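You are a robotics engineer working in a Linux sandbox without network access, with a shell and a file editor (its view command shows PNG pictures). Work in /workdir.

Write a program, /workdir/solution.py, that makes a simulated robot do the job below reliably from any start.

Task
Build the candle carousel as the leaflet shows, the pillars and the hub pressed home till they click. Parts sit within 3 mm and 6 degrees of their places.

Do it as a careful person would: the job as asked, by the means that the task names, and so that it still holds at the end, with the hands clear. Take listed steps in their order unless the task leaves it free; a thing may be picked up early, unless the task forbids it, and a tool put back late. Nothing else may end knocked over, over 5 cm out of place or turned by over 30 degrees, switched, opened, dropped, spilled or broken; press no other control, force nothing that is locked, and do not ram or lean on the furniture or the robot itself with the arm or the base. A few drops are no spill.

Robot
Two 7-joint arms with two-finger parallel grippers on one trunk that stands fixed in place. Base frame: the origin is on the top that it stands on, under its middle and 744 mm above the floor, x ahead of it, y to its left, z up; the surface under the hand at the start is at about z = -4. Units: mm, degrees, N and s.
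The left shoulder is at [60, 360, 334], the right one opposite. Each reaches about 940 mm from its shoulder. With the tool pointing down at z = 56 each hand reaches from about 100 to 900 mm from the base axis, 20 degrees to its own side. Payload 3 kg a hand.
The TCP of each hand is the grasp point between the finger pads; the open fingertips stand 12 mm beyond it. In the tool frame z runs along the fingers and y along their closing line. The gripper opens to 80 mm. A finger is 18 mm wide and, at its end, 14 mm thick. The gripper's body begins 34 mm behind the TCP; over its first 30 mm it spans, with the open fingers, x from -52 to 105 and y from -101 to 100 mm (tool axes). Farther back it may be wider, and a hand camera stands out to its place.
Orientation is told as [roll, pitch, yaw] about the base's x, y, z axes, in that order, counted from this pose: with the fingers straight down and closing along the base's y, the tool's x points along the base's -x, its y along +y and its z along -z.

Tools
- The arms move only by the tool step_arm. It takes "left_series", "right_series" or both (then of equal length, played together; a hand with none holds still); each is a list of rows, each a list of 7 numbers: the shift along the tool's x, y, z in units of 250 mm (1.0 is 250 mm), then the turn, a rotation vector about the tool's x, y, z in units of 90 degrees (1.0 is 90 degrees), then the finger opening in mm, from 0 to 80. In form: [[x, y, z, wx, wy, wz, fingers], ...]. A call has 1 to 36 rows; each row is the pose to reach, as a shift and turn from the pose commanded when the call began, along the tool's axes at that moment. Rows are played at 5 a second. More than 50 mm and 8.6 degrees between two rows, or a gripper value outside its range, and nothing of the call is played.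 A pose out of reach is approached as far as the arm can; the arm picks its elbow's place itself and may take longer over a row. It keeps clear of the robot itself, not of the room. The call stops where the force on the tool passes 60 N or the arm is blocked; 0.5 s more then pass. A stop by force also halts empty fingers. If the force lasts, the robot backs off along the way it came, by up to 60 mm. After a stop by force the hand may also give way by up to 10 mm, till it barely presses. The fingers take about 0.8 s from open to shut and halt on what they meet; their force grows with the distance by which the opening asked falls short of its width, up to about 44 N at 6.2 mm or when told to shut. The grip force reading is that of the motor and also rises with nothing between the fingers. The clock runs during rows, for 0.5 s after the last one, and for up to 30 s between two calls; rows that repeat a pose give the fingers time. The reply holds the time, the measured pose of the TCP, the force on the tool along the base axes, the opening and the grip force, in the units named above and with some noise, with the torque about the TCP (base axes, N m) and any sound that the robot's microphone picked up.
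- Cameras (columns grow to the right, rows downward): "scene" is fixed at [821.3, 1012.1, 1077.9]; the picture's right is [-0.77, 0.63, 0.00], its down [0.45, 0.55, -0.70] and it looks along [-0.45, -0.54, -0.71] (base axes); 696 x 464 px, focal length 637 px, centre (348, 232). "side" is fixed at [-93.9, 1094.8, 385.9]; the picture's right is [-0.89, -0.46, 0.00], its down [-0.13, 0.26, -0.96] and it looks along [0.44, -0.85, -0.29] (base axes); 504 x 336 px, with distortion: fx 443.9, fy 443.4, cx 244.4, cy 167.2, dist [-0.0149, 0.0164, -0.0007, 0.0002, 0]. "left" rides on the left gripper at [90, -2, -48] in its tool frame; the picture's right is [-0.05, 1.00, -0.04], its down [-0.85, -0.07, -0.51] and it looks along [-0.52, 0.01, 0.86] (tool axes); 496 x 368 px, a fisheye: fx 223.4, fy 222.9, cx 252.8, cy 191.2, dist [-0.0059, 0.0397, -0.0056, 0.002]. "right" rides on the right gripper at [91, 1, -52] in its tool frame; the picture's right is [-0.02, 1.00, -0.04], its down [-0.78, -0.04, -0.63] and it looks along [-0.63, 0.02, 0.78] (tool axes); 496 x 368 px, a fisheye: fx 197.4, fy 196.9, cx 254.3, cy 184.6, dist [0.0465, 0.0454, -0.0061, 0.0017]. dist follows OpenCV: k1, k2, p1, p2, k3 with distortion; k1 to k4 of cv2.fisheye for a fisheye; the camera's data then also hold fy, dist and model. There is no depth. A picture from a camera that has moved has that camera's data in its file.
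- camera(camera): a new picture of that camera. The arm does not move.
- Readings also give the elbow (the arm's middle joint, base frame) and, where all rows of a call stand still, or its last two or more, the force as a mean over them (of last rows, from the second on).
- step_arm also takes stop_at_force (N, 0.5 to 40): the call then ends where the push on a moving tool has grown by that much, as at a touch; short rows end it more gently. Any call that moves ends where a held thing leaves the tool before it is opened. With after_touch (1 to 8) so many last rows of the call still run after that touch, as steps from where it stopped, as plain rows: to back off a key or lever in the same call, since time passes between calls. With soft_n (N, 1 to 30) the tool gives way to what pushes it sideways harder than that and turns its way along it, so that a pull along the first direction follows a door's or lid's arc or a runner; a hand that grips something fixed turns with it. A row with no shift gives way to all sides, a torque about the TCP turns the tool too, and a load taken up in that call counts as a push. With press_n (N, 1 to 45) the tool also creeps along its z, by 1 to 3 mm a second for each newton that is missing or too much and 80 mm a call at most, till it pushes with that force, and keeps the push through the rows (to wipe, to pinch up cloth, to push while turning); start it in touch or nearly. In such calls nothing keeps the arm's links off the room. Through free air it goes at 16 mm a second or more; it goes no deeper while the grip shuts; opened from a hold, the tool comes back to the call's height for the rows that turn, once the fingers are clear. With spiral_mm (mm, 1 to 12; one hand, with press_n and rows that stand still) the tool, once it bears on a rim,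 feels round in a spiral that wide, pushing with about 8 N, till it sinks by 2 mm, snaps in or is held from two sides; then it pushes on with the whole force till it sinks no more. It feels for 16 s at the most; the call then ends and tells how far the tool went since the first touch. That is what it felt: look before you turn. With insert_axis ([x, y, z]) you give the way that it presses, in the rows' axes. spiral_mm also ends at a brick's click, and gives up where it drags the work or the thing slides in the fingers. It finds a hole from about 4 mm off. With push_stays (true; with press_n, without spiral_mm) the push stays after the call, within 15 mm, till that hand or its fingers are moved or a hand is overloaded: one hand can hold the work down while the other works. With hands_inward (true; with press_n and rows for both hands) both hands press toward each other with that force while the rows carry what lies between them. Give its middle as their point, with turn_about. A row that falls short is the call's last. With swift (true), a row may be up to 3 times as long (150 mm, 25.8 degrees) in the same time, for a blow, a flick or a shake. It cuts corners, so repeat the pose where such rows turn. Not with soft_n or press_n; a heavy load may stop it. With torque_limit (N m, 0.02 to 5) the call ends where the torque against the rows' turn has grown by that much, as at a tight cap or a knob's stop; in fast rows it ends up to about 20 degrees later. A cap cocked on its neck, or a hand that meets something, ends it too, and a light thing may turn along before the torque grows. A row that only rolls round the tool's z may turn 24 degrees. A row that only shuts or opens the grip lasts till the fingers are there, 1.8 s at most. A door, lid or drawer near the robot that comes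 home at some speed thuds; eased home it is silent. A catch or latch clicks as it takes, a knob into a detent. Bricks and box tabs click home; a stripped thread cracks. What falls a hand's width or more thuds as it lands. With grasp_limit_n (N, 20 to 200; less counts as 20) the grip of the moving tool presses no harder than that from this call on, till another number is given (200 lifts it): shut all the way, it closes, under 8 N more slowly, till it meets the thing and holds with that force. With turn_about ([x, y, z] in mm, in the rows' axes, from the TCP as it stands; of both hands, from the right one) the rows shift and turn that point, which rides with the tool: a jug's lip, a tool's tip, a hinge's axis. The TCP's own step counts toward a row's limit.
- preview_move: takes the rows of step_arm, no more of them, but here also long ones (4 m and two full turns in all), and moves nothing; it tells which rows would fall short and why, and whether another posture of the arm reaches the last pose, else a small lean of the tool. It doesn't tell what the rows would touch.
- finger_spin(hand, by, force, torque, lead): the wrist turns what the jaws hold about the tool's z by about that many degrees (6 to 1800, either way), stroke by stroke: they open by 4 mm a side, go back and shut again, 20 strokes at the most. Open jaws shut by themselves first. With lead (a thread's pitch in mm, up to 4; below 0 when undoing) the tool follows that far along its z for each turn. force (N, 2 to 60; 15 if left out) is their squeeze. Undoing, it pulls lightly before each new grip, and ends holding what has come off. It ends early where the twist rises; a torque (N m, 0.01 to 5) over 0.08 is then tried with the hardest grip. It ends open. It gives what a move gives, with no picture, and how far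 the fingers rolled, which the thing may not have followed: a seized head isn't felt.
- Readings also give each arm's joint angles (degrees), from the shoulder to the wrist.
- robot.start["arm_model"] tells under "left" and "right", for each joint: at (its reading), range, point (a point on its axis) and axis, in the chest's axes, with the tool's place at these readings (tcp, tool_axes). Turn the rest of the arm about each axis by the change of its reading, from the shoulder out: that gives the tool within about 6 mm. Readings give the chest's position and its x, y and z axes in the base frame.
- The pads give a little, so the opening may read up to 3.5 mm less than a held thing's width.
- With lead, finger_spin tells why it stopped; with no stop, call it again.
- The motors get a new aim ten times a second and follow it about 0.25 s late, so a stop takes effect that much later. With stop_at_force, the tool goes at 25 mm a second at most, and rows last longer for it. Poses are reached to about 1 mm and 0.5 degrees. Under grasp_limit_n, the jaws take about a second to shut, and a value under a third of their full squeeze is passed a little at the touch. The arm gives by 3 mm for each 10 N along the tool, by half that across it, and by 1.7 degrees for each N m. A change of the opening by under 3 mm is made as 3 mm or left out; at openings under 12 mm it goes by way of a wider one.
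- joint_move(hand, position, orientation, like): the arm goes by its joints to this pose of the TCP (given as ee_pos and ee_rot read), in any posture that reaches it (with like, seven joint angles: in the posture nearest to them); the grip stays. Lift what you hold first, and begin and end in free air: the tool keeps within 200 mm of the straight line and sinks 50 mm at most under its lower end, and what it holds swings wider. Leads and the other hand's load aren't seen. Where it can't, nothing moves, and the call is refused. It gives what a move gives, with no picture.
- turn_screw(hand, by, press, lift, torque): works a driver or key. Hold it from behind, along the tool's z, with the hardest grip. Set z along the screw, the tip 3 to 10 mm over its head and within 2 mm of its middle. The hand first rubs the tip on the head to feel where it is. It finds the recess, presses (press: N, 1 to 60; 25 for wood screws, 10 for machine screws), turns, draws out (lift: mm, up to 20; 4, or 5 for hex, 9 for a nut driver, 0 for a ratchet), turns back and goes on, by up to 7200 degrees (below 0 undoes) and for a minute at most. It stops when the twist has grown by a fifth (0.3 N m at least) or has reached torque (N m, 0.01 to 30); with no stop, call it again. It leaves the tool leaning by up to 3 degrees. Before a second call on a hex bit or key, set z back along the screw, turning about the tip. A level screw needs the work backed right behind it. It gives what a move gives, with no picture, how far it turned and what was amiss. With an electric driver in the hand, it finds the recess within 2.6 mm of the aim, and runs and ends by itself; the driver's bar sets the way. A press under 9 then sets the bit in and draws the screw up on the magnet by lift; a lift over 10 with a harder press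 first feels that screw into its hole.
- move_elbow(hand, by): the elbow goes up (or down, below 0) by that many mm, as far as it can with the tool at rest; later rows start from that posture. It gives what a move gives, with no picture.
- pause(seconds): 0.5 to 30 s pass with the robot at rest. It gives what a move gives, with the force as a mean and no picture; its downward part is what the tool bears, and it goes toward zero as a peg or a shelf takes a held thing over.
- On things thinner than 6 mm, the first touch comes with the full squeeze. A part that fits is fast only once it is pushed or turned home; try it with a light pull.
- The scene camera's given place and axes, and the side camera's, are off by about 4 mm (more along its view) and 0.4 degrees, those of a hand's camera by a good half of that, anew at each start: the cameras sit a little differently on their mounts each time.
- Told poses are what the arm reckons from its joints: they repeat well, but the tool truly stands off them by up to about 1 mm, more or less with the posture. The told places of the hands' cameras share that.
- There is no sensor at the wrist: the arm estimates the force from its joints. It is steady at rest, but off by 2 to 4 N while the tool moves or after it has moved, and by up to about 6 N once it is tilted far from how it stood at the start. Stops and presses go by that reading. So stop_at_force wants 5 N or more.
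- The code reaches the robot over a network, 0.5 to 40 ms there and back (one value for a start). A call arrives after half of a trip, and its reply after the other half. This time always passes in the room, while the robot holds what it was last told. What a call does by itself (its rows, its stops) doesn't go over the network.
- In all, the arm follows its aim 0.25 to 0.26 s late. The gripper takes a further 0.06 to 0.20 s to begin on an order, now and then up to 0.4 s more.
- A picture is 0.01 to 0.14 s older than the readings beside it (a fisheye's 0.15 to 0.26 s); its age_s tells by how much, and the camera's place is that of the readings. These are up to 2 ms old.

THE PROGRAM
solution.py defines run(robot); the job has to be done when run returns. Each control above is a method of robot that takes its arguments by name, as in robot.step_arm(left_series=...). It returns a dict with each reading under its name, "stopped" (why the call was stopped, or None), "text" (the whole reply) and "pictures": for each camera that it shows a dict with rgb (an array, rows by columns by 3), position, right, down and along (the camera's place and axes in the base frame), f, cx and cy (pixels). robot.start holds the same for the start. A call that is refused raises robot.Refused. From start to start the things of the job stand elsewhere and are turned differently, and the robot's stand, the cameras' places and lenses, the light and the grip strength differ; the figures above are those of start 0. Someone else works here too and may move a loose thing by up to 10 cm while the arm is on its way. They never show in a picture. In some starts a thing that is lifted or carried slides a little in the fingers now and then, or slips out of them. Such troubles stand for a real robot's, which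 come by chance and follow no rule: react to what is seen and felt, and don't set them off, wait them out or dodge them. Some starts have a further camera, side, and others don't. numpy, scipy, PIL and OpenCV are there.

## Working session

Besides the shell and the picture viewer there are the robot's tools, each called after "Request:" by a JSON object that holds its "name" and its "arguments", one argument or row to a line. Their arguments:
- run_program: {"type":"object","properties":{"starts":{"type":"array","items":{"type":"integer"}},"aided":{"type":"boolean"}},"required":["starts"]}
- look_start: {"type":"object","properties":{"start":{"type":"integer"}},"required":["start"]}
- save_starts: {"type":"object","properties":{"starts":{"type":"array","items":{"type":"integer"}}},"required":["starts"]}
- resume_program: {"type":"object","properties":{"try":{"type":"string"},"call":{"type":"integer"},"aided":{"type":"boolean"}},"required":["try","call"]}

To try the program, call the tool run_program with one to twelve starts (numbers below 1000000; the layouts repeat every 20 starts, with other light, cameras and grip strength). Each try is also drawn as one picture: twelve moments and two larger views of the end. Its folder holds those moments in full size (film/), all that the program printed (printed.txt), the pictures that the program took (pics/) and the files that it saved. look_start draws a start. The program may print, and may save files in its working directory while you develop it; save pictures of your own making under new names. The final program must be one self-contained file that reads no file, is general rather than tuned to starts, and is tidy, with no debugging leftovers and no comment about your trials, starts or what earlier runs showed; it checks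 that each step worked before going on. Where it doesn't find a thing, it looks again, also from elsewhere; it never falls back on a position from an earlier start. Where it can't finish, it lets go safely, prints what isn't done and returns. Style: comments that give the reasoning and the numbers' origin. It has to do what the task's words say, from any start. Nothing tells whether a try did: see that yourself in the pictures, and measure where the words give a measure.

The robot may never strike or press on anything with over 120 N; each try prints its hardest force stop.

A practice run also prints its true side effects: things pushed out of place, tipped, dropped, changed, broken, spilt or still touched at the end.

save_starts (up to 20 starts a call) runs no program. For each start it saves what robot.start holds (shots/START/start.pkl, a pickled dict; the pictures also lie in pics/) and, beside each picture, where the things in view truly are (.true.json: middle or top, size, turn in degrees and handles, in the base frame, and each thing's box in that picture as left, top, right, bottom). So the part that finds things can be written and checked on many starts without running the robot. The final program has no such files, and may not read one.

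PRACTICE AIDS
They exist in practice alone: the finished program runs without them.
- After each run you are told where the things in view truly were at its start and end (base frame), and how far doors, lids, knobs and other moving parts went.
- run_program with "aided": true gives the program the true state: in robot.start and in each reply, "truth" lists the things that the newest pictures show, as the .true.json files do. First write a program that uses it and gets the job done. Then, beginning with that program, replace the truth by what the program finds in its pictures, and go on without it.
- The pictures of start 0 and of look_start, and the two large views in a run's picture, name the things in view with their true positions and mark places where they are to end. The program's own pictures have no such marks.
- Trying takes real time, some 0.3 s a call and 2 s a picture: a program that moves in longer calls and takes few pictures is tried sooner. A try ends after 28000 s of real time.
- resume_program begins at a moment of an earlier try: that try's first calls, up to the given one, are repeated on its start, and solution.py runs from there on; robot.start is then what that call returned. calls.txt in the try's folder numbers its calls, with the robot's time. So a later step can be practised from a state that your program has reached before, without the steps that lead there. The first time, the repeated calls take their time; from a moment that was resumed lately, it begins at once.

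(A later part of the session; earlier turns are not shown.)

View /workdir/v/a.png

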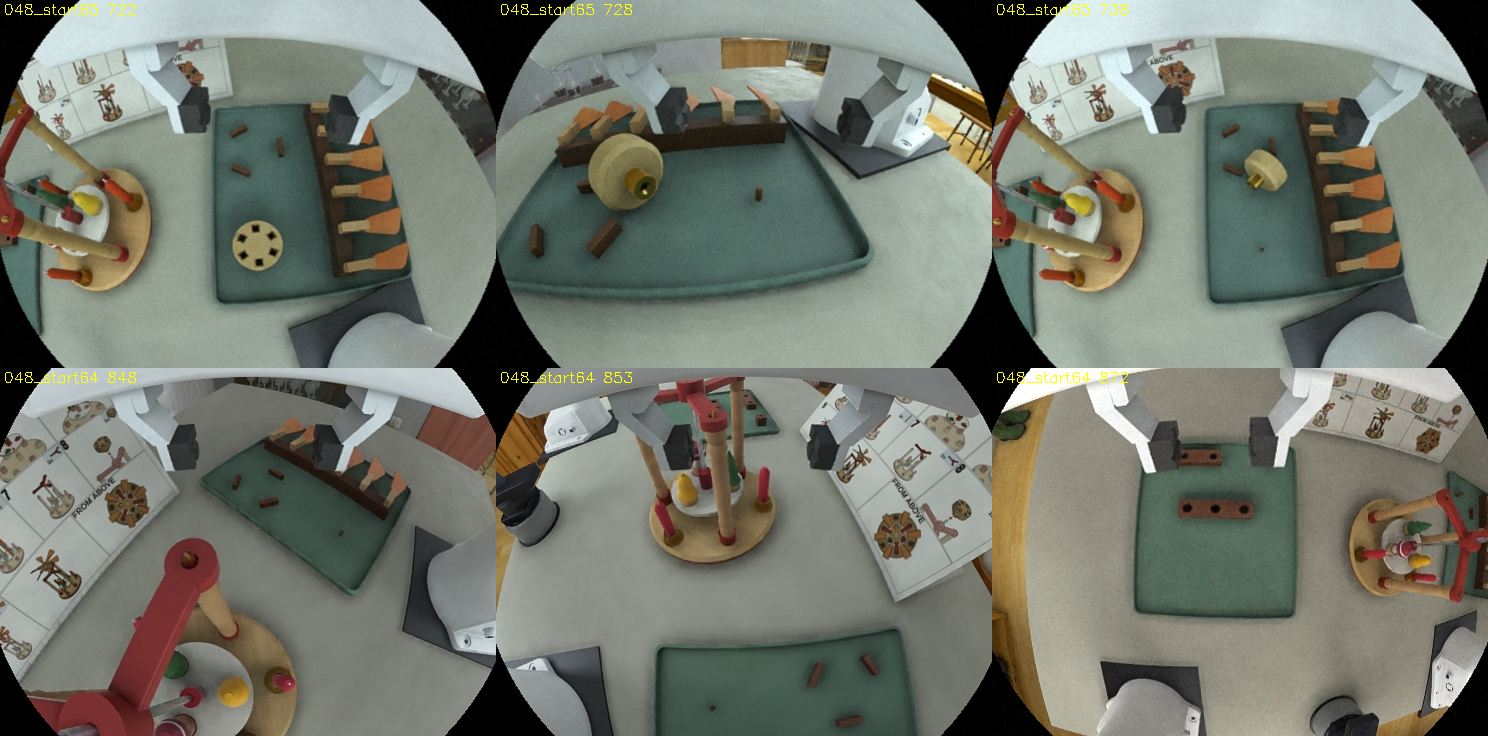

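```bash
cd /workdir/dev; sed -n '/^class Shape/,$p' ../src/d_solid.py | sed -n '/def core/,/def distance/p;/def rests/,$p' | head -70; cat > t80.py <<'E'
from views import views
G,b,V=views('048_start65',722); globals().update({k:v for k,v in G.items() if k not in('print','__name__','run','views')})
np.set_printoptions(precision=2,suppress=True,linewidth=200)
w=b.world; th=w.the('hub'); th.lost=True; sh=th.shape
print([d for d in {round(3*d[2]):d for d in sh.rests}.values()], sorted({round(d[2],2) for d in sh.rests}),[(p.round(),c) for p,c in sh.core])
vs=[V[n] for n in (733,738)]
for g in likely_places(sh,vs,w.tumbles('hub'),th.middle,150)[:5]:
    m=apply(g,sh.middle); h=hunt(sh,vs,g,(4,4,4,6,6,6),pose(m),w.solids()); s=w.sight_loose('hub',vs,h); print(m,g[:3,2],w.is_free(sh,g),apply(s.pose,sh.middle),s.pose[:3,2],s.agreement)
E
OMP_NUM_THREADS=1 python3 t80.py
```

```text
    def rests(self):
        """The directions, at least 20 degrees apart, that point down when the shape has come to rest on a floor."""
        points, found = self.skin - self.skin.mean(0), []
        planes = ConvexHull(points).equations
        around = np.array([turn(polar(tip, angle)) @ UP for tip in (4, 15) for angle in range(0, 360, 30)])
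        for plane in planes[np.argsort(-planes[:, 3])]:
            down, height = plane[:3], -plane[3]
            # It rests where no small turn would lower its middle.
            lowest = (points @ turn_onto(UP, down + 1e-6) @ around.T).max(0).min()
            if lowest > height - 0.2 and all(down @ other < 0.94 for other in found):
                found.append(down)
        return found

    def creases(self, eye, spacing):
        """Points and tangents of all lines that may be an outline as seen from eye."""
        lines = [spread(a, b, spacing) for a, b in self.edges]
        lines += [self._ring(*rim, spacing) for rim in self.rims]
        for x, y, r0, z0, r1, z1, _ in self.cones:
            away = eye - vec(x, y, 0)
            cosine = (r0 + (r1 - r0) * (eye[2] - z0) / (z1 - z0)) / max(norm(away[:2]), 1e-6)
            if abs(cosine) < 1 and z1 - z0 > 1:
                for side in (-1, 1):
                    angle = bearing(away) + side * np.degrees(np.arccos(cosine))
                    a, b = vec(x, y, 0) + polar(r0, angle, z0), vec(x, y, 0) + polar(r1, angle, z1)
                    shortening = norm(np.cross(unit(b - a), unit(a - eye)))
                    lines.append(spread(a, b, spacing / max(shortening, 0.1)))
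        return np.vstack([line[0] for line in lines]), np.vstack([line[1] for line in lines])

    def cast(self, eye, rays):
        """How far each ray from eye goes till it meets the shape (inf if never), and the paint there."""
        depths, paints = [], []
        with np.errstate(all="ignore"):
            if len(self.cones):
                x, y, r0, z0, r1, z1, paint = self.cones.T[:, :, None]
                slope = (r1 - r0) / (z1 - z0)
                ox, oy, radius = eye[0] - x, eye[1] - y, r0 + slope * (eye[2] - z0)
                dx, dy, dz = rays.T
                a = dx * dx + dy * dy - (slope * dz) ** 2
                b = ox * dx + oy * dy - radius * slope * dz
                c = ox * ox + oy * oy - radius * radius
                ends = (z0 - eye[2]) / dz, (z1 - eye[2]) / dz
                enter, leave = np.maximum(np.minimum(*ends), 0), np.maximum(*ends)
                depth = np.where(((a * enter + 2 * b) * enter + c <= 0) & (leave > 0), enter, np.inf)
                for sign in (-1, 1):
                    wall = (-b + sign * np.sqrt(b * b - a * c)) / a
                    depth = np.where((wall > enter) & (wall < leave) & (wall < depth), wall, depth)
                depths += list(depth)
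                paints += list(paint[:, 0])
            for planes, paint in self.hulls:
                facing = planes[:, :3] @ rays.T
                reach = -(planes[:, :3] @ eye + planes[:, 3])[:, None] / facing
                enter = np.where(facing < 0, reach, 0).max(0)
                leave = np.where(facing >= 0, reach, np.inf).min(0)
                depths.append(np.where(enter < leave, enter, np.inf))
                paints.append(paint)
        depths = np.array(depths)
        return depths.min(0), np.array(paints, int)[depths.argmin(0)]

    def distance(self, points):
        """A lower bound of the points' distances from the shape; below 0 inside."""
        best = np.full(len(points), np.inf)
        for planes, _ in self.hulls:
            best = np.minimum(best, (planes[:, :3] @ points.T + planes[:, 3:]).max(0))
        for x, y, r0, z0, r1, z1, _ in self.cones:
            radial = np.hypot(points[:, 0] - x, points[:, 1] - y) - max(r0, r1)
            best = np.minimum(best, np.maximum(radial, np.maximum(z0 - points[:, 2], points[:, 2] - z1)))
        return best

    def clearance(self, other, T):
        """How far another shape, at T in this one's frame, stays from it."""
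[array([0., 0., 1.]), array([-0.27,  0.64, -0.72]), array([ 0.,  0., -1.]), array([-0.53,  0.85, -0.  ])] [np.float64(-1.0), np.float64(-0.72), np.float64(-0.0), np.float64(1.0)] [(array([0., 0., 8.]), 2), (array([23.,  0., 20.]), 1), (array([11., 20., 20.]), 1), (array([-11.,  20.,  20.]), 1), (array([-23.,   0.,  20.]), 1), (array([-11., -20.,  20.]), 1), (array([ 11., -20.,  20.]), 1), (array([23.,  0., 37.]), 1), (array([11., 20., 37.]), 1), (array([-11.,  20.,  37.]), 1), (array([-23.,   0.,  37.]), 1), (array([-11., -20.,  37.]), 1), (array([ 11., -20.,  37.]), 1), (array([16., -3., 37.]), 11), (array([16.,  3., 37.]), 11), (array([22.,  3., 37.]), 11), (array([10., 13., 37.]), 11), (array([ 6., 15., 37.]), 11), (array([ 9., 20., 37.]), 11), (array([-6., 15., 37.]), 11), (array([-10.,  13.,  37.]), 11), (array([-13.,  17.,  37.]), 11), (array([-16.,   3.,  37.]), 11), (array([-16.,  -3.,  37.]), 11), (array([-22.,  -3.,  37.]), 11), (array([-10., -13.,  37.]), 11), (array([ -6., -15.,  37.]), 11), (array([ -9., -20.,  37.]), 11), (array([  6., -15.,  37.]), 11), (array([ 10., -13.,  37.]), 11), (array([ 13., -17.,  37.]), 11)]
[ 346.98 -383.12   30.79] [ 0.15  0.85 -0.5 ] False [ 346.2  -382.97   27.17] [ 0.29  0.86 -0.42] 0.3149074380693792
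[ 367.98 -389.12   30.79] [ 0.15  0.85 -0.5 ] False [ 372.75 -393.7    28.37] [ 0.05  0.8  -0.59] 0.3190382871660215
[ 385.98 -392.12   30.79] [ 0.15  0.85 -0.5 ] False [ 397.05 -394.67   27.51] [ 0.23  0.86 -0.46] 0.356988904465435
[ 412.98 -398.12   30.79] [ 0.15  0.85 -0.5 ] False [ 416.22 -410.61   35.17] [ 0.04  0.84 -0.54] 0.33648638074823034
[ 316.98 -377.12   30.79] [ 0.15  0.85 -0.5 ] False [ 319.89 -377.4    17.4 ] [ 0.21  0.91 -0.35] 0.3676136038532885
```

```bash
cd /workdir/dev; python3 - <<'E'
from ed import *
sub('f_vision','''    cores = np.array([apply(stance, [point for point, _ in shape.core]) for stance in stances])
''','''    standing = all(lean_of(stance) < 10 for stance in stances)  # else the holes in its top may not show
    core = [(point, paint) for point, paint in shape.core if standing or paint != PAINT["dark"]]
    cores = np.array([apply(stance, [point for point, _ in core]) for stance in stances])
''')
sub('f_vision','np.array([paint for _, paint in shape.core])','np.array([paint for _, paint in core])')
sub('f_vision','''    for index, core in enumerate(cores):''','''    for index, points in enumerate(cores):''')
sub('f_vision','in zip(core, levels[index], paints))','in zip(points, levels[index], paints))')
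sub('f_vision','(best > 0.1 * len(shape.core))','(best > 0.1 * len(core))')
E
sed -i '/^print(\[d for/d' t80.py; OMP_NUM_THREADS=1 python3 t80.py; cd ..; python3 dev/build.py resume=048_start65:722 stop=vane
```

```text
[ 346.98 -296.12   23.97] [ 0.46 -0.85  0.27] True [ 347.91 -294.87   26.5 ] [ 0.52 -0.85 -0.01] 0.9204356409340061
[ 370.98 -107.12   17.64] [-0.08 -0.23  0.97] False [ 366.74 -107.91   28.73] [-0.15 -0.21  0.97] 0.23246551101857965
[ 370.98 -377.12   25.18] [-0.27 -0.96 -0.  ] False [ 378.75 -385.48   24.51] [-0.53 -0.85 -0.02] 0.301722985533771
[ 337.98 -371.12   23.97] [-0.59 -0.76  0.27] False [ 338.06 -376.77   19.42] [-0.73 -0.63  0.27] 0.3515664954999813
[ 394.98 -395.12   30.79] [ 0.15  0.85 -0.5 ] False [ 391.7  -392.9    27.82] [ 0.28  0.87 -0.41] 0.3680066576341152
2567 lines
```

Request:
{"name": "resume_program", "arguments": {
  "try": "048_start65",
  "call": 722,
  "aided": true
}}

```text
start 65: the program ran to its end; ended at 1069 s after 145 calls; force stops 0; side effects: none; picture: runs/050_start65/film.png
truly, at the start (base frame, mm): carousel base middle [355.0, -36.0, 16.0], turned -109.0 degrees; spindle middle [470.0, 148.0, 101.0], turned -96.0 degrees; carousel disc middle [282.0, 203.0, 15.0], turned 4.0 degrees; fir tree middle [327.0, 305.0, 28.0], turned 1.0 degrees; toadstool middle [250.0, 288.0, 22.0], turned -153.0 degrees; wooden bell middle [244.0, 371.0, 23.0], turned -140.0 degrees; three-armed crown middle [403.0, -296.0, 20.0], turned -96.0 degrees; vane middle [199.0, -390.0, 23.0], turned -103.0 degrees; vane middle [245.0, -401.0, 23.0], turned -103.0 degrees; vane middle [291.0, -411.0, 23.0], turned -103.0 degrees; vane middle [337.0, -422.0, 23.0], turned -103.0 degrees; vane middle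 [383.0, -433.0, 23.0], turned -103.0 degrees; vane middle [429.0, -443.0, 23.0], turned -103.0 degrees; small red candle middle [395.0, 294.0, 34.0], turned 71.0 degrees; small red candle middle [390.0, 249.0, 34.0], turned 83.0 degrees; small red candle middle [374.0, 177.0, 34.0], turned 5.0 degrees
truly, at the end (base frame, mm): carousel base middle [355.0, -36.0, 16.0], turned -109.0 degrees; spindle middle [356.0, -36.0, 117.0], turned -132.0 degrees; carousel disc middle [355.0, -36.0, 60.0], turned 133.0 degrees; fir tree middle [379.0, -14.0, 78.0], turned -130.0 degrees; toadstool middle [324.0, -27.0, 72.0], turned 3.0 degrees; wooden bell middle [363.0, -69.0, 73.0], turned 62.0 degrees; three-armed crown middle [353.0, -19.0, 184.0], turned 101.0 degrees; vane middle [199.0, -390.0, 22.0], turned -103.0 degrees; vane middle [245.0, -400.0, 22.0], turned -103.0 degrees; vane middle [291.0, -411.0, 22.0], turned -103.0 degrees; vane middle [337.0, -422.0, 22.0], turned -103.0 degrees; vane middle [383.0, -433.0, 22.0], turned -103.0 degrees; vane middle [429.0, -443.0, 22.0], turned -103.0 degrees; small red candle middle [370.0, -110.0, 50.0], turned 161.0 degrees; small red candle middle [284.0, -11.0, 50.0], turned -19.0 degrees; small red candle middle [413.0, 14.0, 50.0], turned -146.0 degrees
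```

```bash
cd /workdir; dev/pp.sh 050_start65 0 2000 170 | grep -v '\[\] '
```

```text
[722 0s] PICK hub left [ 268. -255. 30.] yaw -116 tilt -10 cost 3.6 q [ 69. 35. 1. 111. 14. 28. -59.] cpu 2
[728 896s] !! the hub is not where it was
[738 909s] search hub {'fallen': True} [('[ 338.3 -279.1 26.1] lean 90.5 yaw -148.3', 0.92)] 0.8s
[738 909s] !! hub: something was moved
[738 909s] PICK hub left [ 339. -280. 26.] yaw -59 tilt -9 cost 3.4 q [ 67. 41. -0. 100. -1. 30. 8.] cpu 5
[742 916s] sight hub agr 0.97 n 148 d [-0.4 0.5 1.3] rot [ 0.4 -0.2 -0.5] 
[744 920s] feel miss [ 0.1 0. -0.5] dF [-1.6 -0.4 -0.9]
[746 921s] sight hub agr 0.90 n 268 d [-1. 1.3 0.8] rot [ 13.4 -25. 0.1] 
[749 924s] width 15.8 exp 16.1
[754 932s] held hub agr 0.72 n 54 tcp [ 0.1 -0.1 0.2] rot [-12.8 0.1 2.4] foot [ 0.1 -0. 0.2] w 15.8 
[754 932s] PICK hub right [400. -25. 420.] yaw 61 tilt -36 cost 0.3 q [ 29. -39. -8. 141. 46. 64. -44.] cpu 7
[761 940s] sight hub agr 0.93 n 332 d [ 0.4 -0. 1.2] rot [ 4.3 8.9 -9.9] 
[761 940s] !! hub: a close look calls for another plan
[766 946s] held hub agr 0.75 n 53 tcp [ 0.9 -0.6 0.7] rot [11.1 -3.8 -4.7] foot [ 1. -0.5 0.8] w 15.6 
[766 946s] PICK hub right [400. -24. 421.] yaw 64 tilt -37 cost 0.3 q [ 29. -39. -8. 140. 44. 64. -46.] cpu 9
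[772 954s] sight hub agr 0.92 n 330 d [ 0.8 -0.6 1.9] rot [ 4.1 -10.9 5.3] 
[772 954s] !! hub: a close look calls for another plan
[777 960s] held hub agr 0.78 n 52 tcp [ 1.7 -0.9 0.6] rot [11. -3.9 -5.3] foot [ 1.8 -0.7 0.7] w 15.6 
[777 960s] PICK hub right [400. -24. 421.] yaw 64 tilt -37 cost 0.3 q [ 29. -39. -8. 140. 44. 64. -46.] cpu 11
[783 967s] sight hub agr 0.94 n 328 d [ 0.6 -0.8 1.2] rot [ 2.7 -10.4 5.9] 
[783 967s] !! hub: a close look calls for another plan
[791 981s] feel miss [0.4 0.3 0.6] dF [-0.9 -0.2 0.5]
[793 984s] !! hub: it was put down, as a fresh grip may do better
[799 991s] search hub {'fallen': True} [('[ 350. -272.6 26.5] lean 90.5 yaw -149.3', 0.93)] 0.8s
[799 991s] PICK hub left [ 350. -273. 26.] yaw -60 tilt -9 cost 3.6 q [ 67. 41. -1. 99. -17. 33. 20.] cpu 15
[803 997s] sight hub agr 0.97 n 144 d [-0. 0.1 0.9] rot [ 0.2 0.1 -0.6] 
[805 1000s] feel miss [-0.1 -0.1 0.6] dF [-1.3 -0.2 -0.9]
[807 1001s] sight hub agr 0.86 n 270 d [-0.4 0.8 0.6] rot [ 0.7 -2. -0.2] 
[813 1006s] width 15.6 exp 16.1
[818 1013s] held hub agr 0.81 n 55 tcp [ 0.1 -0.1 0.4] rot [-9.6 0.1 1.7] foot [ 0.1 -0. 0.4] w 15.6 
[818 1013s] PICK hub right [400. -26. 420.] yaw 77 tilt -46 cost 0.4 q [ 28. -39. -9. 141. 46. 65. -65.] cpu 17
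[824 1020s] sight hub agr 0.85 n 286 d [-0.1 -0. 0.2] rot [ 1.7 6.7 -6.8] 
[826 1025s] feel miss [0.5 0.2 0.5] dF [ 1.1 -0.4 1. ]
[828 1026s] sight hub agr 0.77 n 707 d [-0.1 -2.3 0.4] rot [-0.9 -0.2 0.1] 
[835 1035s] width 53.2 exp 54.9
[837 1039s] PLACE hub right [355. -37. 237.] yaw 41 tilt -0 cost 0.1 q [ 48. -15. -0. 144. 0. 51. 6.] cpu 17
[840 1042s] held hub agr 0.66 n 336 tcp [ 0.1 -0. 2.2] rot [-0.1 0.9 1. ] foot [ 0.6 -0. 2.2] w 53.2 
[848 1050s] sight crown agr 0.97 n 753 d [-0. 0. 0.7] rot [-0.3 0.6 -0.1] in seat [0.6 0.1 0.8] lean 0.6 yaw -120.0 |  [-19.6 22.8 -0.9] foot 174.0 tilt 0 yaw 101.0
[848 1050s] sight spindle agr 0.85 n 67 d [-0.3 0.6 0. ] rot [-0.5 -1.1 11. ] in seat [-0.4 0.2 0. ] lean 0.3 yaw 0.0 |  [-0.3 0.8 -0.3] foot 15.0 tilt 0 yaw -132.0
[854 1055s] held hub agr 0.67 n 337 tcp [-0.1 -0. 0.1] rot [-0.1 -0. -0.8] foot [-0.1 0. 0.1] w 53.2 
[861 1064s] feel miss [0.5 0.8 2.3] dF [-1.6 0.4 6.7]
[862 1064s] >> step_arm None ['heard: snap']
[863 1065s] press [(0.0, 6), (-0.9, 12), (-0.8, 7)] [ 0.5 0.3 -0.8] [-1.4 1.9 7.2]
[867 1069s] sight crown agr 0.98 n 205 d [ 0.4 0.4 -0.5] rot [-0.2 0.1 0.1] in seat [1.1 0.3 0.3] lean 0.8 yaw -119.9 |  [-19.9 22.4 -0.4] foot 174.0 tilt 0 yaw 101.0
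[867 1069s] check hub agr 0.88 n 334 in seat [-0.5 0.7 -0. ] lean 1.9 yaw -121.2 
[867 1069s] STOPPED
 
```

```bash
cd /workdir/dev; grep -n "def turn_onto" -A5 ../src/b_geom.py; grep -n "def unit" -A3 ../src/b_geom.py; python3 - <<'E'
from ed import *
sub('i_plan','''    @property
    def strain(self):''','''    def corrected(self):
        """The tool's pose at the thing as it was seen last. The hub is round, so the turn of its holes doesn't count."""
        T, planned = self.subject.pose, self.tool @ inverse(self.grasp)
        if self.subject.kind == "hub":
            T = pose(T[:3, 3], turn_onto(planned[:3, 2], T[:3, 2]) @ planned[:3, :3])
        self.confirm(T @ self.grasp)
        return T @ self.grasp

    @property
    def strain(self):''')
sub('k_build','''        goal, above = thing.pose @ stand.grasp, arm.pose
        stand.confirm(goal)
''','''        goal, above = stand.corrected(), arm.pose
''')
sub('k_build','''            goal = thing.pose @ stand.grasp
''','''            goal = stand.corrected()
''')
E
(OMP_NUM_THREADS=1 python3 kinsim.py 140 150 > /tmp/k1.txt 2>&1 & OMP_NUM_THREADS=1 python3 kinsim.py 150 160 > /tmp/k2.txt 2>&1; wait); cut -c1-150 /tmp/k1.txt /tmp/k2.txt | tail -30
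```

```text
65:def turn_onto(a, b):
66-    """The smallest rotation that takes direction a to direction b."""
67-    return turn(unit(np.cross(a, b)) * angle_between(a, b))
68-
69-
70-def pose(position=(0, 0, 0), axes=None):
37:def unit(v):
38-    return v / np.maximum(norm(v), 1e-9)[..., None]
39-
40-
ok 10
ok 10
```

```bash
cd /workdir; python3 dev/build.py; df -h /workdir | tail -1
```

```text
2574 lines
/dev/vda        252G   14G   68G  17% /
```

Request:
{"name": "run_program", "arguments": {
  "starts": [72,73,74,75,76,77,78,79,80,81,82,83]
}}

```text
start 72: the program ran to its end; ended at 1133 s after 990 calls; force stops 0; side effects: none; picture: runs/051_start72/film.png
truly, at the start (base frame, mm): carousel base middle [340.0, -46.0, 14.0], turned -105.0 degrees; spindle middle [455.0, 209.0, 97.0], turned -92.0 degrees; carousel disc middle [268.0, 227.0, 13.0], turned 75.0 degrees; fir tree middle [216.0, 346.0, 26.0], turned -178.0 degrees; toadstool middle [272.0, 355.0, 19.0], turned 136.0 degrees; wooden bell middle [236.0, 411.0, 20.0], turned -92.0 degrees; three-armed crown middle [373.0, -224.0, 9.0], turned -168.0 degrees; vane middle [274.0, -478.0, 20.0], turned -76.0 degrees; vane middle [320.0, -467.0, 20.0], turned -76.0 degrees; vane middle [365.0, -456.0, 20.0], turned -76.0 degrees; vane middle [410.0, -445.0, 20.0], turned -76.0 degrees; vane middle [455.0, -434.0, 20.0], turned -76.0 degrees; vane middle [500.0, -422.0, 20.0], turned -76.0 degrees; small red candle middle [369.0, 348.0, 31.0], turned -92.0 degrees; small red candle middle [367.0, 303.0, 31.0], turned -179.0 degrees; small red candle middle [365.0, 259.0, 31.0], turned -164.0 degrees
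truly, at the end (base frame, mm): carousel base middle [342.0, -47.0, 14.0], turned -104.0 degrees; spindle middle [342.0, -47.0, 113.0], turned -130.0 degrees; carousel disc middle [342.0, -48.0, 56.0], turned 133.0 degrees; fir tree middle [366.0, -26.0, 75.0], turned 135.0 degrees; toadstool middle [310.0, -38.0, 69.0], turned -18.0 degrees; wooden bell middle [349.0, -80.0, 69.0], turned -168.0 degrees; three-armed crown middle [330.0, -59.0, 179.0], turned -134.0 degrees; vane middle [327.0, -105.0, 235.0], turned -105.0 degrees; vane middle [386.0, -89.0, 234.0], turned -45.0 degrees; vane middle [301.0, -4.0, 235.0], turned 135.0 degrees; vane middle [359.0, 11.0, 234.0], turned 75.0 degrees; vane middle [285.0, -62.0, 235.0], turned -165.0 degrees; vane middle [401.0, -31.0, 234.0], turned 15.0 degrees; small red candle middle [362.0, -119.0, 47.0], turned 73.0 degrees; small red candle middle [394.0, 6.0, 47.0], turned -39.0 degrees; small red candle middle [270.0, -29.0, 47.0], turned 109.0 degrees

start 73: the program ran to its end; ended at 1163 s after 992 calls; force stops 0; side effects: none; picture: runs/051_start73/film.png
truly, at the start (base frame, mm): carousel base middle [367.0, -132.0, 19.0], turned -113.0 degrees; spindle middle [423.0, 56.0, 104.0], turned -78.0 degrees; carousel disc middle [235.0, 46.0, 18.0], turned 117.0 degrees; fir tree middle [173.0, 127.0, 31.0], turned 102.0 degrees; toadstool middle [209.0, 152.0, 24.0], turned 52.0 degrees; wooden bell middle [175.0, 182.0, 25.0], turned 57.0 degrees; three-armed crown middle [446.0, -398.0, 23.0], turned -78.0 degrees; vane middle [293.0, -557.0, 25.0], turned -78.0 degrees; vane middle [340.0, -548.0, 25.0], turned -78.0 degrees; vane middle [387.0, -538.0, 25.0], turned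 -78.0 degrees; vane middle [434.0, -528.0, 25.0], turned -78.0 degrees; vane middle [480.0, -519.0, 25.0], turned -78.0 degrees; vane middle [527.0, -509.0, 25.0], turned -78.0 degrees; small red candle middle [307.0, 174.0, 36.0], turned -61.0 degrees; small red candle middle [293.0, 135.0, 36.0], turned -26.0 degrees; small red candle middle [300.0, 96.0, 36.0], turned 157.0 degrees
truly, at the end (base frame, mm): carousel base middle [367.0, -132.0, 19.0], turned -114.0 degrees; spindle middle [366.0, -132.0, 120.0], turned -100.0 degrees; carousel disc middle [367.0, -132.0, 62.0], turned 5.0 degrees; fir tree middle [369.0, -165.0, 82.0], turned -1.0 degrees; toadstool middle [394.0, -113.0, 75.0], turned 92.0 degrees; wooden bell middle [336.0, -118.0, 76.0], turned -178.0 degrees; three-armed crown middle [383.0, -139.0, 188.0], turned -24.0 degrees; vane middle [402.0, -181.0, 246.0], turned -54.0 degrees; vane middle [329.0, -81.0, 245.0], turned 126.0 degrees; vane middle [340.0, -188.0, 246.0], turned -114.0 degrees; vane middle [391.0, -75.0, 246.0], turned 66.0 degrees; vane middle [304.0, -138.0, 245.0], turned -174.0 degrees; vane middle [427.0, -125.0, 246.0], turned 6.0 degrees; small red candle middle [297.0, -101.0, 52.0], turned -109.0 degrees; small red candle middle [374.0, -208.0, 52.0], turned 57.0 degrees; small red candle middle [429.0, -88.0, 52.0], turned -72.0 degrees

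start 74: the program ran to its end; ended at 1091 s after 946 calls; force stops 0; side effects: none; picture: runs/051_start74/film.png
truly, at the start (base frame, mm): carousel base middle [349.0, -38.0, 13.0], turned -86.0 degrees; spindle middle [510.0, 226.0, 96.0], turned -77.0 degrees; carousel disc middle [294.0, 220.0, 12.0], turned -123.0 degrees; fir tree middle [285.0, 343.0, 25.0], turned 160.0 degrees; toadstool middle [242.0, 274.0, 19.0], turned -125.0 degrees; wooden bell middle [226.0, 366.0, 19.0], turned -66.0 degrees; three-armed crown middle [426.0, -322.0, 15.0], turned -19.0 degrees; vane middle [246.0, -479.0, 19.0], turned -88.0 degrees; vane middle [293.0, -478.0, 19.0], turned -88.0 degrees; vane middle [339.0, -477.0, 19.0], turned -88.0 degrees; vane middle [386.0, -475.0, 19.0], turned -88.0 degrees; vane middle [433.0, -474.0, 19.0], turned -88.0 degrees; vane middle [479.0, -473.0, 19.0], turned -88.0 degrees; small red candle middle [390.0, 337.0, 30.0], turned 175.0 degrees; small red candle middle [400.0, 294.0, 30.0], turned 170.0 degrees; small red candle middle [410.0, 250.0, 30.0], turned 176.0 degrees
truly, at the end (base frame, mm): carousel base middle [349.0, -38.0, 13.0], turned -86.0 degrees; spindle middle [350.0, -38.0, 112.0], turned -117.0 degrees; carousel disc middle [350.0, -38.0, 56.0], turned 156.0 degrees; fir tree middle [363.0, -8.0, 74.0], turned -47.0 degrees; toadstool middle [317.0, -42.0, 68.0], turned 63.0 degrees; wooden bell middle [368.0, -65.0, 69.0], turned -180.0 degrees; three-armed crown middle [367.0, -37.0, 179.0], turned 4.0 degrees; vane middle [301.0, -72.0, 235.0], turned -145.0 degrees; vane middle [356.0, -97.0, 235.0], turned -85.0 degrees; vane middle [296.0, -12.0, 235.0], turned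 155.0 degrees; vane middle [400.0, -2.0, 234.0], turned 35.0 degrees; vane middle [405.0, -62.0, 234.0], turned -25.0 degrees; vane middle [345.0, 23.0, 234.0], turned 95.0 degrees; small red candle middle [275.0, -43.0, 46.0], turned 85.0 degrees; small red candle middle [391.0, -100.0, 46.0], turned -175.0 degrees; small red candle middle [383.0, 28.0, 46.0], turned -73.0 degrees

start 75: the program ran to its end; ended at 1240 s after 1024 calls; force stops 0; side effects: none; picture: runs/051_start75/film.png
truly, at the start (base frame, mm): carousel base middle [385.0, -126.0, 15.0], turned -84.0 degrees; spindle middle [459.0, 130.0, 104.0], turned -81.0 degrees; carousel disc middle [269.0, 118.0, 14.0], turned 146.0 degrees; fir tree middle [243.0, 257.0, 28.0], turned -55.0 degrees; toadstool middle [180.0, 206.0, 21.0], turned -123.0 degrees; wooden bell middle [199.0, 282.0, 22.0], turned 157.0 degrees; three-armed crown middle [438.0, -361.0, 19.0], turned 49.0 degrees; vane middle [269.0, -537.0, 22.0], turned -86.0 degrees; vane middle [319.0, -533.0, 22.0], turned -86.0 degrees; vane middle [368.0, -530.0, 22.0], turned -86.0 degrees; vane middle [417.0, -526.0, 22.0], turned -86.0 degrees; vane middle [467.0, -523.0, 22.0], turned -86.0 degrees; vane middle [516.0, -519.0, 22.0], turned -86.0 degrees; small red candle middle [345.0, 258.0, 34.0], turned -114.0 degrees; small red candle middle [353.0, 211.0, 34.0], turned -98.0 degrees; small red candle middle [368.0, 136.0, 34.0], turned -129.0 degrees
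truly, at the end (base frame, mm): carousel base middle [385.0, -126.0, 15.0], turned -84.0 degrees; spindle middle [386.0, -126.0, 121.0], turned -102.0 degrees; carousel disc middle [385.0, -125.0, 61.0], turned -82.0 degrees; fir tree middle [351.0, -130.0, 81.0], turned -161.0 degrees; toadstool middle [406.0, -153.0, 74.0], turned -132.0 degrees; wooden bell middle [398.0, -94.0, 75.0], turned -116.0 degrees; three-armed crown middle [375.0, -111.0, 191.0], turned 126.0 degrees; vane middle [393.0, -189.0, 251.0], turned -84.0 degrees; vane middle [328.0, -99.0, 251.0], turned 156.0 degrees; vane middle [445.0, -151.0, 250.0], turned -24.0 degrees; vane middle [380.0, -62.0, 250.0], turned 96.0 degrees; vane middle [335.0, -163.0, 251.0], turned -144.0 degrees; vane middle [438.0, -87.0, 250.0], turned 36.0 degrees; small red candle middle [306.0, -134.0, 51.0], turned 168.0 degrees; small red candle middle [431.0, -190.0, 51.0], turned -10.0 degrees; small red candle middle [419.0, -53.0, 51.0], turned -33.0 degrees

start 76: the program ran to its end; ended at 1153 s after 984 calls; force stops 0; side effects: none; picture: runs/051_start76/film.png
truly, at the start (base frame, mm): carousel base middle [335.0, 9.0, 15.0], turned -46.0 degrees; spindle middle [461.0, 193.0, 98.0], turned -90.0 degrees; carousel disc middle [282.0, 206.0, 14.0], turned -155.0 degrees; fir tree middle [233.0, 290.0, 27.0], turned 131.0 degrees; toadstool middle [249.0, 386.0, 20.0], turned 55.0 degrees; wooden bell middle [272.0, 321.0, 21.0], turned 64.0 degrees; three-armed crown middle [412.0, -260.0, 19.0], turned 56.0 degrees; vane middle [269.0, -436.0, 21.0], turned -85.0 degrees; vane middle [316.0, -433.0, 21.0], turned -85.0 degrees; vane middle [362.0, -429.0, 21.0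], turned -85.0 degrees; vane middle [409.0, -425.0, 21.0], turned -85.0 degrees; vane middle [455.0, -421.0, 21.0], turned -85.0 degrees; vane middle [501.0, -417.0, 21.0], turned -85.0 degrees; small red candle middle [370.0, 330.0, 32.0], turned -30.0 degrees; small red candle middle [349.0, 290.0, 32.0], turned -95.0 degrees; small red candle middle [347.0, 230.0, 32.0], turned 18.0 degrees
truly, at the end (base frame, mm): carousel base middle [335.0, 9.0, 15.0], turned -46.0 degrees; spindle middle [335.0, 9.0, 114.0], turned -118.0 degrees; carousel disc middle [335.0, 8.0, 57.0], turned -162.0 degrees; fir tree middle [325.0, 40.0, 76.0], turned -164.0 degrees; toadstool middle [314.0, -15.0, 70.0], turned -42.0 degrees; wooden bell middle [368.0, 1.0, 70.0], turned 79.0 degrees; three-armed crown middle [348.0, 21.0, 180.0], turned 44.0 degrees; vane middle [322.0, -49.0, 236.0], turned -103.0 degrees; vane middle [349.0, 69.0, 236.0], turned 77.0 degrees; vane middle [291.0, 51.0, 236.0], turned 137.0 degrees; vane middle [278.0, -8.0, 236.0], turned -163.0 degrees; vane middle [380.0, -31.0, 236.0], turned -43.0 degrees; vane middle [393.0, 27.0, 236.0], turned 17.0 degrees; small red candle middle [282.0, -43.0, 48.0], turned -44.0 degrees; small red candle middle [317.0, 81.0, 48.0], turned 106.0 degrees; small red candle middle [407.0, -12.0, 48.0], turned 36.0 degrees

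start 77: the program ran to its end; ended at 1132 s after 968 calls; force stops 0; side effects: none; picture: runs/051_start77/film.png
truly, at the start (base frame, mm): carousel base middle [368.0, 20.0, 16.0], turned -91.0 degrees; spindle middle [475.0, 227.0, 100.0], turned -83.0 degrees; carousel disc middle [277.0, 235.0, 15.0], turned -30.0 degrees; fir tree middle [220.0, 295.0, 28.0], turned 29.0 degrees; toadstool middle [269.0, 364.0, 22.0], turned 59.0 degrees; wooden bell middle [209.0, 395.0, 23.0], turned 80.0 degrees; three-armed crown middle [444.0, -240.0, 19.0], turned -70.0 degrees; vane middle [272.0, -460.0, 22.0], turned -81.0 degrees; vane middle [318.0, -453.0, 22.0], turned -81.0 degrees; vane middle [365.0, -446.0, 22.0], turned -81.0 degrees; vane middle [411.0, -439.0, 22.0], turned -81.0 degrees; vane middle [458.0, -432.0, 22.0], turned -81.0 degrees; vane middle [504.0, -425.0, 22.0], turned -81.0 degrees; small red candle middle [366.0, 353.0, 33.0], turned 19.0 degrees; small red candle middle [372.0, 308.0, 33.0], turned 132.0 degrees; small red candle middle [377.0, 263.0, 33.0], turned -94.0 degrees
truly, at the end (base frame, mm): carousel base middle [367.0, 21.0, 16.0], turned -92.0 degrees; spindle middle [367.0, 21.0, 116.0], turned -122.0 degrees; carousel disc middle [367.0, 21.0, 59.0], turned -93.0 degrees; fir tree middle [334.0, 23.0, 78.0], turned -80.0 degrees; toadstool middle [382.0, -8.0, 71.0], turned -40.0 degrees; wooden bell middle [385.0, 49.0, 72.0], turned 124.0 degrees; three-armed crown middle [385.0, 21.0, 183.0], turned -2.0 degrees; vane middle [315.0, -7.0, 240.0], turned -151.0 degrees; vane middle [316.0, 54.0, 240.0], turned 149.0 degrees; vane middle [421.0, 52.0, 239.0], turned 29.0 degrees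; vane middle [420.0, -9.0, 239.0], turned -31.0 degrees; vane middle [367.0, -39.0, 240.0], turned -91.0 degrees; vane middle [370.0, 83.0, 239.0], turned 89.0 degrees; small red candle middle [407.0, 85.0, 49.0], turned 171.0 degrees; small red candle middle [292.0, 23.0, 49.0], turned 70.0 degrees; small red candle middle [402.0, -45.0, 49.0], turned -60.0 degrees

start 78: the program ran to its end; ended at 1247 s after 1042 calls; force stops 0; side effects: none; picture: runs/051_start78/film.png
truly, at the start (base frame, mm): carousel base middle [367.0, -129.0, 15.0], turned -102.0 degrees; spindle middle [431.0, 104.0, 103.0], turned -89.0 degrees; carousel disc middle [220.0, 137.0, 14.0], turned -45.0 degrees; fir tree middle [243.0, 257.0, 28.0], turned -89.0 degrees; toadstool middle [195.0, 221.0, 21.0], turned 113.0 degrees; wooden bell middle [176.0, 298.0, 22.0], turned 34.0 degrees; three-armed crown middle [419.0, -408.0, 19.0], turned 83.0 degrees; vane middle [214.0, -549.0, 21.0], turned -90.0 degrees; vane middle [263.0, -549.0, 21.0], turned -90.0 degrees; vane middle [312.0, -549.0, 21.0], turned -90.0 degrees; vane middle [361.0, -548.0, 21.0], turned -90.0 degrees; vane middle [410.0, -548.0, 21.0], turned -90.0 degrees; vane middle [460.0, -547.0, 21.0], turned -90.0 degrees; small red candle middle [331.0, 245.0, 33.0], turned 163.0 degrees; small red candle middle [332.0, 198.0, 33.0], turned -61.0 degrees; small red candle middle [334.0, 151.0, 33.0], turned -145.0 degrees
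truly, at the end (base frame, mm): carousel base middle [367.0, -128.0, 15.0], turned -102.0 degrees; spindle middle [368.0, -128.0, 120.0], turned -109.0 degrees; carousel disc middle [368.0, -128.0, 60.0], turned 138.0 degrees; fir tree middle [390.0, -102.0, 80.0], turned 43.0 degrees; toadstool middle [334.0, -120.0, 73.0], turned -30.0 degrees; wooden bell middle [379.0, -160.0, 74.0], turned -56.0 degrees; three-armed crown middle [356.0, -141.0, 189.0], turned -132.0 degrees; vane middle [355.0, -189.0, 249.0], turned -102.0 degrees; vane middle [321.0, -85.0, 248.0], turned 138.0 degrees; vane middle [416.0, -169.0, 249.0], turned -42.0 degrees; vane middle [308.0, -147.0, 249.0], turned -162.0 degrees; vane middle [381.0, -65.0, 248.0], turned 78.0 degrees; vane middle [429.0, -107.0, 248.0], turned 18.0 degrees; small red candle middle [291.0, -111.0, 50.0], turned 78.0 degrees; small red candle middle [392.0, -203.0, 50.0], turned 23.0 degrees; small red candle middle [421.0, -69.0, 50.0], turned -1.0 degrees

start 79: the program ran to its end; ended at 1182 s after 998 calls; force stops 0; side effects: none; picture: runs/051_start79/film.png
truly, at the start (base frame, mm): carousel base middle [334.0, 27.0, 18.0], turned -101.0 degrees; spindle middle [515.0, 238.0, 106.0], turned -97.0 degrees; carousel disc middle [293.0, 279.0, 18.0], turned -22.0 degrees; fir tree middle [377.0, 405.0, 31.0], turned 164.0 degrees; toadstool middle [277.0, 374.0, 24.0], turned 114.0 degrees; wooden bell middle [283.0, 484.0, 25.0], turned -125.0 degrees; three-armed crown middle [375.0, -170.0, 15.0], turned -88.0 degrees; vane middle [213.0, -405.0, 25.0], turned -90.0 degrees; vane middle [262.0, -405.0, 25.0], turned -90.0 degrees; vane middle [311.0, -405.0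, 25.0], turned -90.0 degrees; vane middle [360.0, -405.0, 25.0], turned -90.0 degrees; vane middle [409.0, -405.0, 25.0], turned -90.0 degrees; vane middle [457.0, -405.0, 25.0], turned -90.0 degrees; small red candle middle [438.0, 386.0, 37.0], turned -97.0 degrees; small red candle middle [431.0, 339.0, 37.0], turned -153.0 degrees; small red candle middle [425.0, 293.0, 37.0], turned -17.0 degrees
truly, at the end (base frame, mm): carousel base middle [333.0, 28.0, 18.0], turned -101.0 degrees; spindle middle [332.0, 27.0, 122.0], turned -144.0 degrees; carousel disc middle [332.0, 28.0, 63.0], turned 20.0 degrees; fir tree middle [344.0, -5.0, 83.0], turned -36.0 degrees; toadstool middle [354.0, 53.0, 76.0], turned -167.0 degrees; wooden bell middle [298.0, 33.0, 77.0], turned 56.0 degrees; three-armed crown middle [320.0, 14.0, 192.0], turned -131.0 degrees; vane middle [273.0, 4.0, 250.0], turned -159.0 degrees; vane middle [322.0, -35.0, 251.0], turned -99.0 degrees; vane middle [391.0, 50.0, 251.0], turned 21.0 degrees; vane middle [381.0, -12.0, 251.0], turned -39.0 degrees; vane middle [282.0, 67.0, 250.0], turned 141.0 degrees; vane middle [341.0, 90.0, 251.0], turned 81.0 degrees; small red candle middle [358.0, -46.0, 53.0], turned 71.0 degrees; small red candle middle [256.0, 42.0, 53.0], turned 148.0 degrees; small red candle middle [385.0, 86.0, 53.0], turned 90.0 degrees

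start 80: the program ran to its end; ended at 1181 s after 974 calls; force stops 0; side effects: none; picture: runs/051_start80/film.png
truly, at the start (base frame, mm): carousel base middle [362.0, 183.0, 17.0], turned -105.0 degrees; spindle middle [481.0, 424.0, 100.0], turned -81.0 degrees; carousel disc middle [292.0, 418.0, 16.0], turned -76.0 degrees; fir tree middle [227.0, 486.0, 29.0], turned -48.0 degrees; toadstool middle [205.0, 582.0, 23.0], turned 109.0 degrees; wooden bell middle [306.0, 544.0, 24.0], turned 148.0 degrees; three-armed crown middle [416.0, -66.0, 19.0], turned 76.0 degrees; vane middle [229.0, -225.0, 23.0], turned -95.0 degrees; vane middle [275.0, -229.0, 23.0], turned -95.0 degrees; vane middle [321.0, -234.0, 23.0], turned -95.0 degrees; vane middle [367.0, -238.0, 23.0], turned -95.0 degrees; vane middle [413.0, -242.0, 23.0], turned -95.0 degrees; vane middle [459.0, -247.0, 23.0], turned -95.0 degrees; small red candle middle [352.0, 531.0, 34.0], turned -41.0 degrees; small red candle middle [351.0, 491.0, 34.0], turned -1.0 degrees; small red candle middle [362.0, 449.0, 34.0], turned 20.0 degrees
truly, at the end (base frame, mm): carousel base middle [362.0, 183.0, 17.0], turned -104.0 degrees; spindle middle [362.0, 182.0, 116.0], turned -112.0 degrees; carousel disc middle [363.0, 183.0, 60.0], turned -103.0 degrees; fir tree middle [332.0, 190.0, 78.0], turned 23.0 degrees; toadstool middle [372.0, 152.0, 72.0], turned -49.0 degrees; wooden bell middle [385.0, 206.0, 73.0], turned 38.0 degrees; three-armed crown middle [350.0, 170.0, 181.0], turned -135.0 degrees; vane middle [404.0, 138.0, 237.0], turned -46.0 degrees; vane middle [421.0, 195.0, 237.0], turned 14.0 degrees; vane middle [321.0, 224.0, 237.0], turned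 134.0 degrees; vane middle [379.0, 239.0, 238.0], turned 74.0 degrees; vane middle [346.0, 124.0, 236.0], turned -106.0 degrees; vane middle [304.0, 167.0, 237.0], turned -166.0 degrees; small red candle middle [382.0, 111.0, 50.0], turned 91.0 degrees; small red candle middle [291.0, 201.0, 50.0], turned -43.0 degrees; small red candle middle [415.0, 236.0, 50.0], turned 67.0 degrees

start 81: the program ran to its end; ended at 1153 s after 984 calls; force stops 0; side effects: none; picture: runs/051_start81/film.png
truly, at the start (base frame, mm): carousel base middle [349.0, 32.0, 19.0], turned -66.0 degrees; spindle middle [457.0, 292.0, 104.0], turned -97.0 degrees; carousel disc middle [264.0, 338.0, 18.0], turned 39.0 degrees; fir tree middle [227.0, 449.0, 31.0], turned 107.0 degrees; toadstool middle [273.0, 480.0, 24.0], turned 172.0 degrees; wooden bell middle [250.0, 515.0, 25.0], turned -97.0 degrees; three-armed crown middle [387.0, -227.0, 23.0], turned -99.0 degrees; vane middle [189.0, -323.0, 25.0], turned -99.0 degrees; vane middle [236.0, -330.0, 25.0], turned -99.0 degrees; vane middle [283.0, -337.0, 25.0], turned -99.0 degrees; vane middle [330.0, -344.0, 25.0], turned -99.0 degrees; vane middle [377.0, -351.0, 25.0], turned -99.0 degrees; vane middle [424.0, -358.0, 25.0], turned -99.0 degrees; small red candle middle [380.0, 440.0, 36.0], turned -97.0 degrees; small red candle middle [349.0, 406.0, 36.0], turned -52.0 degrees; small red candle middle [357.0, 326.0, 36.0], turned 5.0 degrees
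truly, at the end (base frame, mm): carousel base middle [349.0, 32.0, 19.0], turned -67.0 degrees; spindle middle [350.0, 31.0, 120.0], turned -130.0 degrees; carousel disc middle [349.0, 31.0, 62.0], turned 175.0 degrees; fir tree middle [353.0, 64.0, 81.0], turned 163.0 degrees; toadstool middle [320.0, 17.0, 75.0], turned 53.0 degrees; wooden bell middle [377.0, 12.0, 75.0], turned 162.0 degrees; three-armed crown middle [348.0, 14.0, 188.0], turned -97.0 degrees; vane middle [314.0, -18.0, 245.0], turned -127.0 degrees; vane middle [412.0, 24.0, 244.0], turned -7.0 degrees; vane middle [388.0, 81.0, 244.0], turned 53.0 degrees; vane middle [327.0, 88.0, 245.0], turned 113.0 degrees; vane middle [376.0, -25.0, 244.0], turned -67.0 degrees; vane middle [290.0, 39.0, 245.0], turned 173.0 degrees; small red candle middle [359.0, 107.0, 52.0], turned -13.0 degrees; small red candle middle [280.0, 2.0, 53.0], turned 175.0 degrees; small red candle middle [411.0, -14.0, 52.0], turned 4.0 degrees

start 82: the program ran to its end; ended at 1004 s after 782 calls; force stops 0; side effects: none; picture: runs/051_start82/film.png
truly, at the start (base frame, mm): carousel base middle [368.0, 30.0, 20.0], turned -81.0 degrees; spindle middle [478.0, 236.0, 106.0], turned -87.0 degrees; carousel disc middle [292.0, 244.0, 19.0], turned -8.0 degrees; fir tree middle [250.0, 397.0, 33.0], turned -27.0 degrees; toadstool middle [241.0, 318.0, 26.0], turned 119.0 degrees; wooden bell middle [299.0, 367.0, 27.0], turned 170.0 degrees; three-armed crown middle [471.0, -229.0, 25.0], turned -90.0 degrees; vane middle [290.0, -355.0, 27.0], turned -90.0 degrees; vane middle [338.0, -354.0, 27.0], turned -90.0 degrees; vane middle [386.0, -354.0, 27.0], turned -90.0 degrees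; vane middle [433.0, -354.0, 27.0], turned -90.0 degrees; vane middle [481.0, -354.0, 27.0], turned -90.0 degrees; vane middle [529.0, -353.0, 27.0], turned -90.0 degrees; small red candle middle [383.0, 371.0, 38.0], turned -171.0 degrees; small red candle middle [361.0, 337.0, 38.0], turned 164.0 degrees; small red candle middle [388.0, 280.0, 38.0], turned 102.0 degrees
truly, at the end (base frame, mm): carousel base middle [368.0, 30.0, 20.0], turned -81.0 degrees; spindle middle [369.0, 33.0, 122.0], turned -119.0 degrees; carousel disc middle [368.0, 31.0, 64.0], turned -80.0 degrees; fir tree middle [336.0, 26.0, 84.0], turned -167.0 degrees; toadstool middle [390.0, 6.0, 77.0], turned 165.0 degrees; wooden bell middle [380.0, 63.0, 76.0], turned -168.0 degrees; three-armed crown middle [471.0, -229.0, 25.0], turned -90.0 degrees; vane middle [290.0, -355.0, 27.0], turned -90.0 degrees; vane middle [338.0, -354.0, 27.0], turned -90.0 degrees; vane middle [386.0, -354.0, 27.0], turned -90.0 degrees; vane middle [433.0, -354.0, 27.0], turned -90.0 degrees; vane middle [481.0, -354.0, 27.0], turned -90.0 degrees; vane middle [529.0, -353.0, 27.0], turned -90.0 degrees; small red candle middle [395.0, 101.0, 54.0], turned -43.0 degrees; small red candle middle [294.0, 17.0, 54.0], turned 49.0 degrees; small red candle middle [417.0, -29.0, 54.0], turned 100.0 degrees

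start 83: the program ran to its end; ended at 1099 s after 959 calls; force stops 0; side effects: none; picture: runs/051_start83/film.png
truly, at the start (base frame, mm): carousel base middle [327.0, 5.0, 16.0], turned -105.0 degrees; spindle middle [485.0, 197.0, 99.0], turned -85.0 degrees; carousel disc middle [288.0, 190.0, 15.0], turned 21.0 degrees; fir tree middle [264.0, 276.0, 28.0], turned 85.0 degrees; toadstool middle [217.0, 385.0, 21.0], turned 19.0 degrees; wooden bell middle [308.0, 334.0, 22.0], turned -125.0 degrees; three-armed crown middle [436.0, -254.0, 20.0], turned -15.0 degrees; vane middle [260.0, -456.0, 22.0], turned -81.0 degrees; vane middle [307.0, -449.0, 22.0], turned -81.0 degrees; vane middle [353.0, -442.0, 22.0], turned -81.0 degrees; vane middle [399.0, -435.0, 22.0], turned -81.0 degrees; vane middle [445.0, -428.0, 22.0], turned -81.0 degrees; vane middle [491.0, -421.0, 22.0], turned -81.0 degrees; small red candle middle [381.0, 325.0, 33.0], turned -85.0 degrees; small red candle middle [385.0, 280.0, 33.0], turned 59.0 degrees; small red candle middle [389.0, 236.0, 33.0], turned 96.0 degrees
truly, at the end (base frame, mm): carousel base middle [326.0, 5.0, 16.0], turned -104.0 degrees; spindle middle [327.0, 6.0, 115.0], turned -106.0 degrees; carousel disc middle [326.0, 6.0, 59.0], turned 133.0 degrees; fir tree middle [350.0, 28.0, 77.0], turned 91.0 degrees; toadstool middle [295.0, 15.0, 71.0], turned -106.0 degrees; wooden bell middle [333.0, -27.0, 72.0], turned -119.0 degrees; three-armed crown middle [343.0, 1.0, 182.0], turned -14.0 degrees; vane middle [310.0, -51.0, 238.0], turned -106.0 degrees; vane middle [343.0, 65.0, 237.0], turned 74.0 degrees; vane middle [369.0, -37.0, 238.0], turned -46.0 degrees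; vane middle [285.0, 50.0, 237.0], turned 134.0 degrees; vane middle [386.0, 22.0, 237.0], turned 14.0 degrees; vane middle [268.0, -8.0, 238.0], turned -166.0 degrees; small red candle middle [254.0, 23.0, 49.0], turned 116.0 degrees; small red candle middle [347.0, -67.0, 49.0], turned 70.0 degrees; small red candle middle [379.0, 58.0, 49.0], turned -169.0 degrees
```

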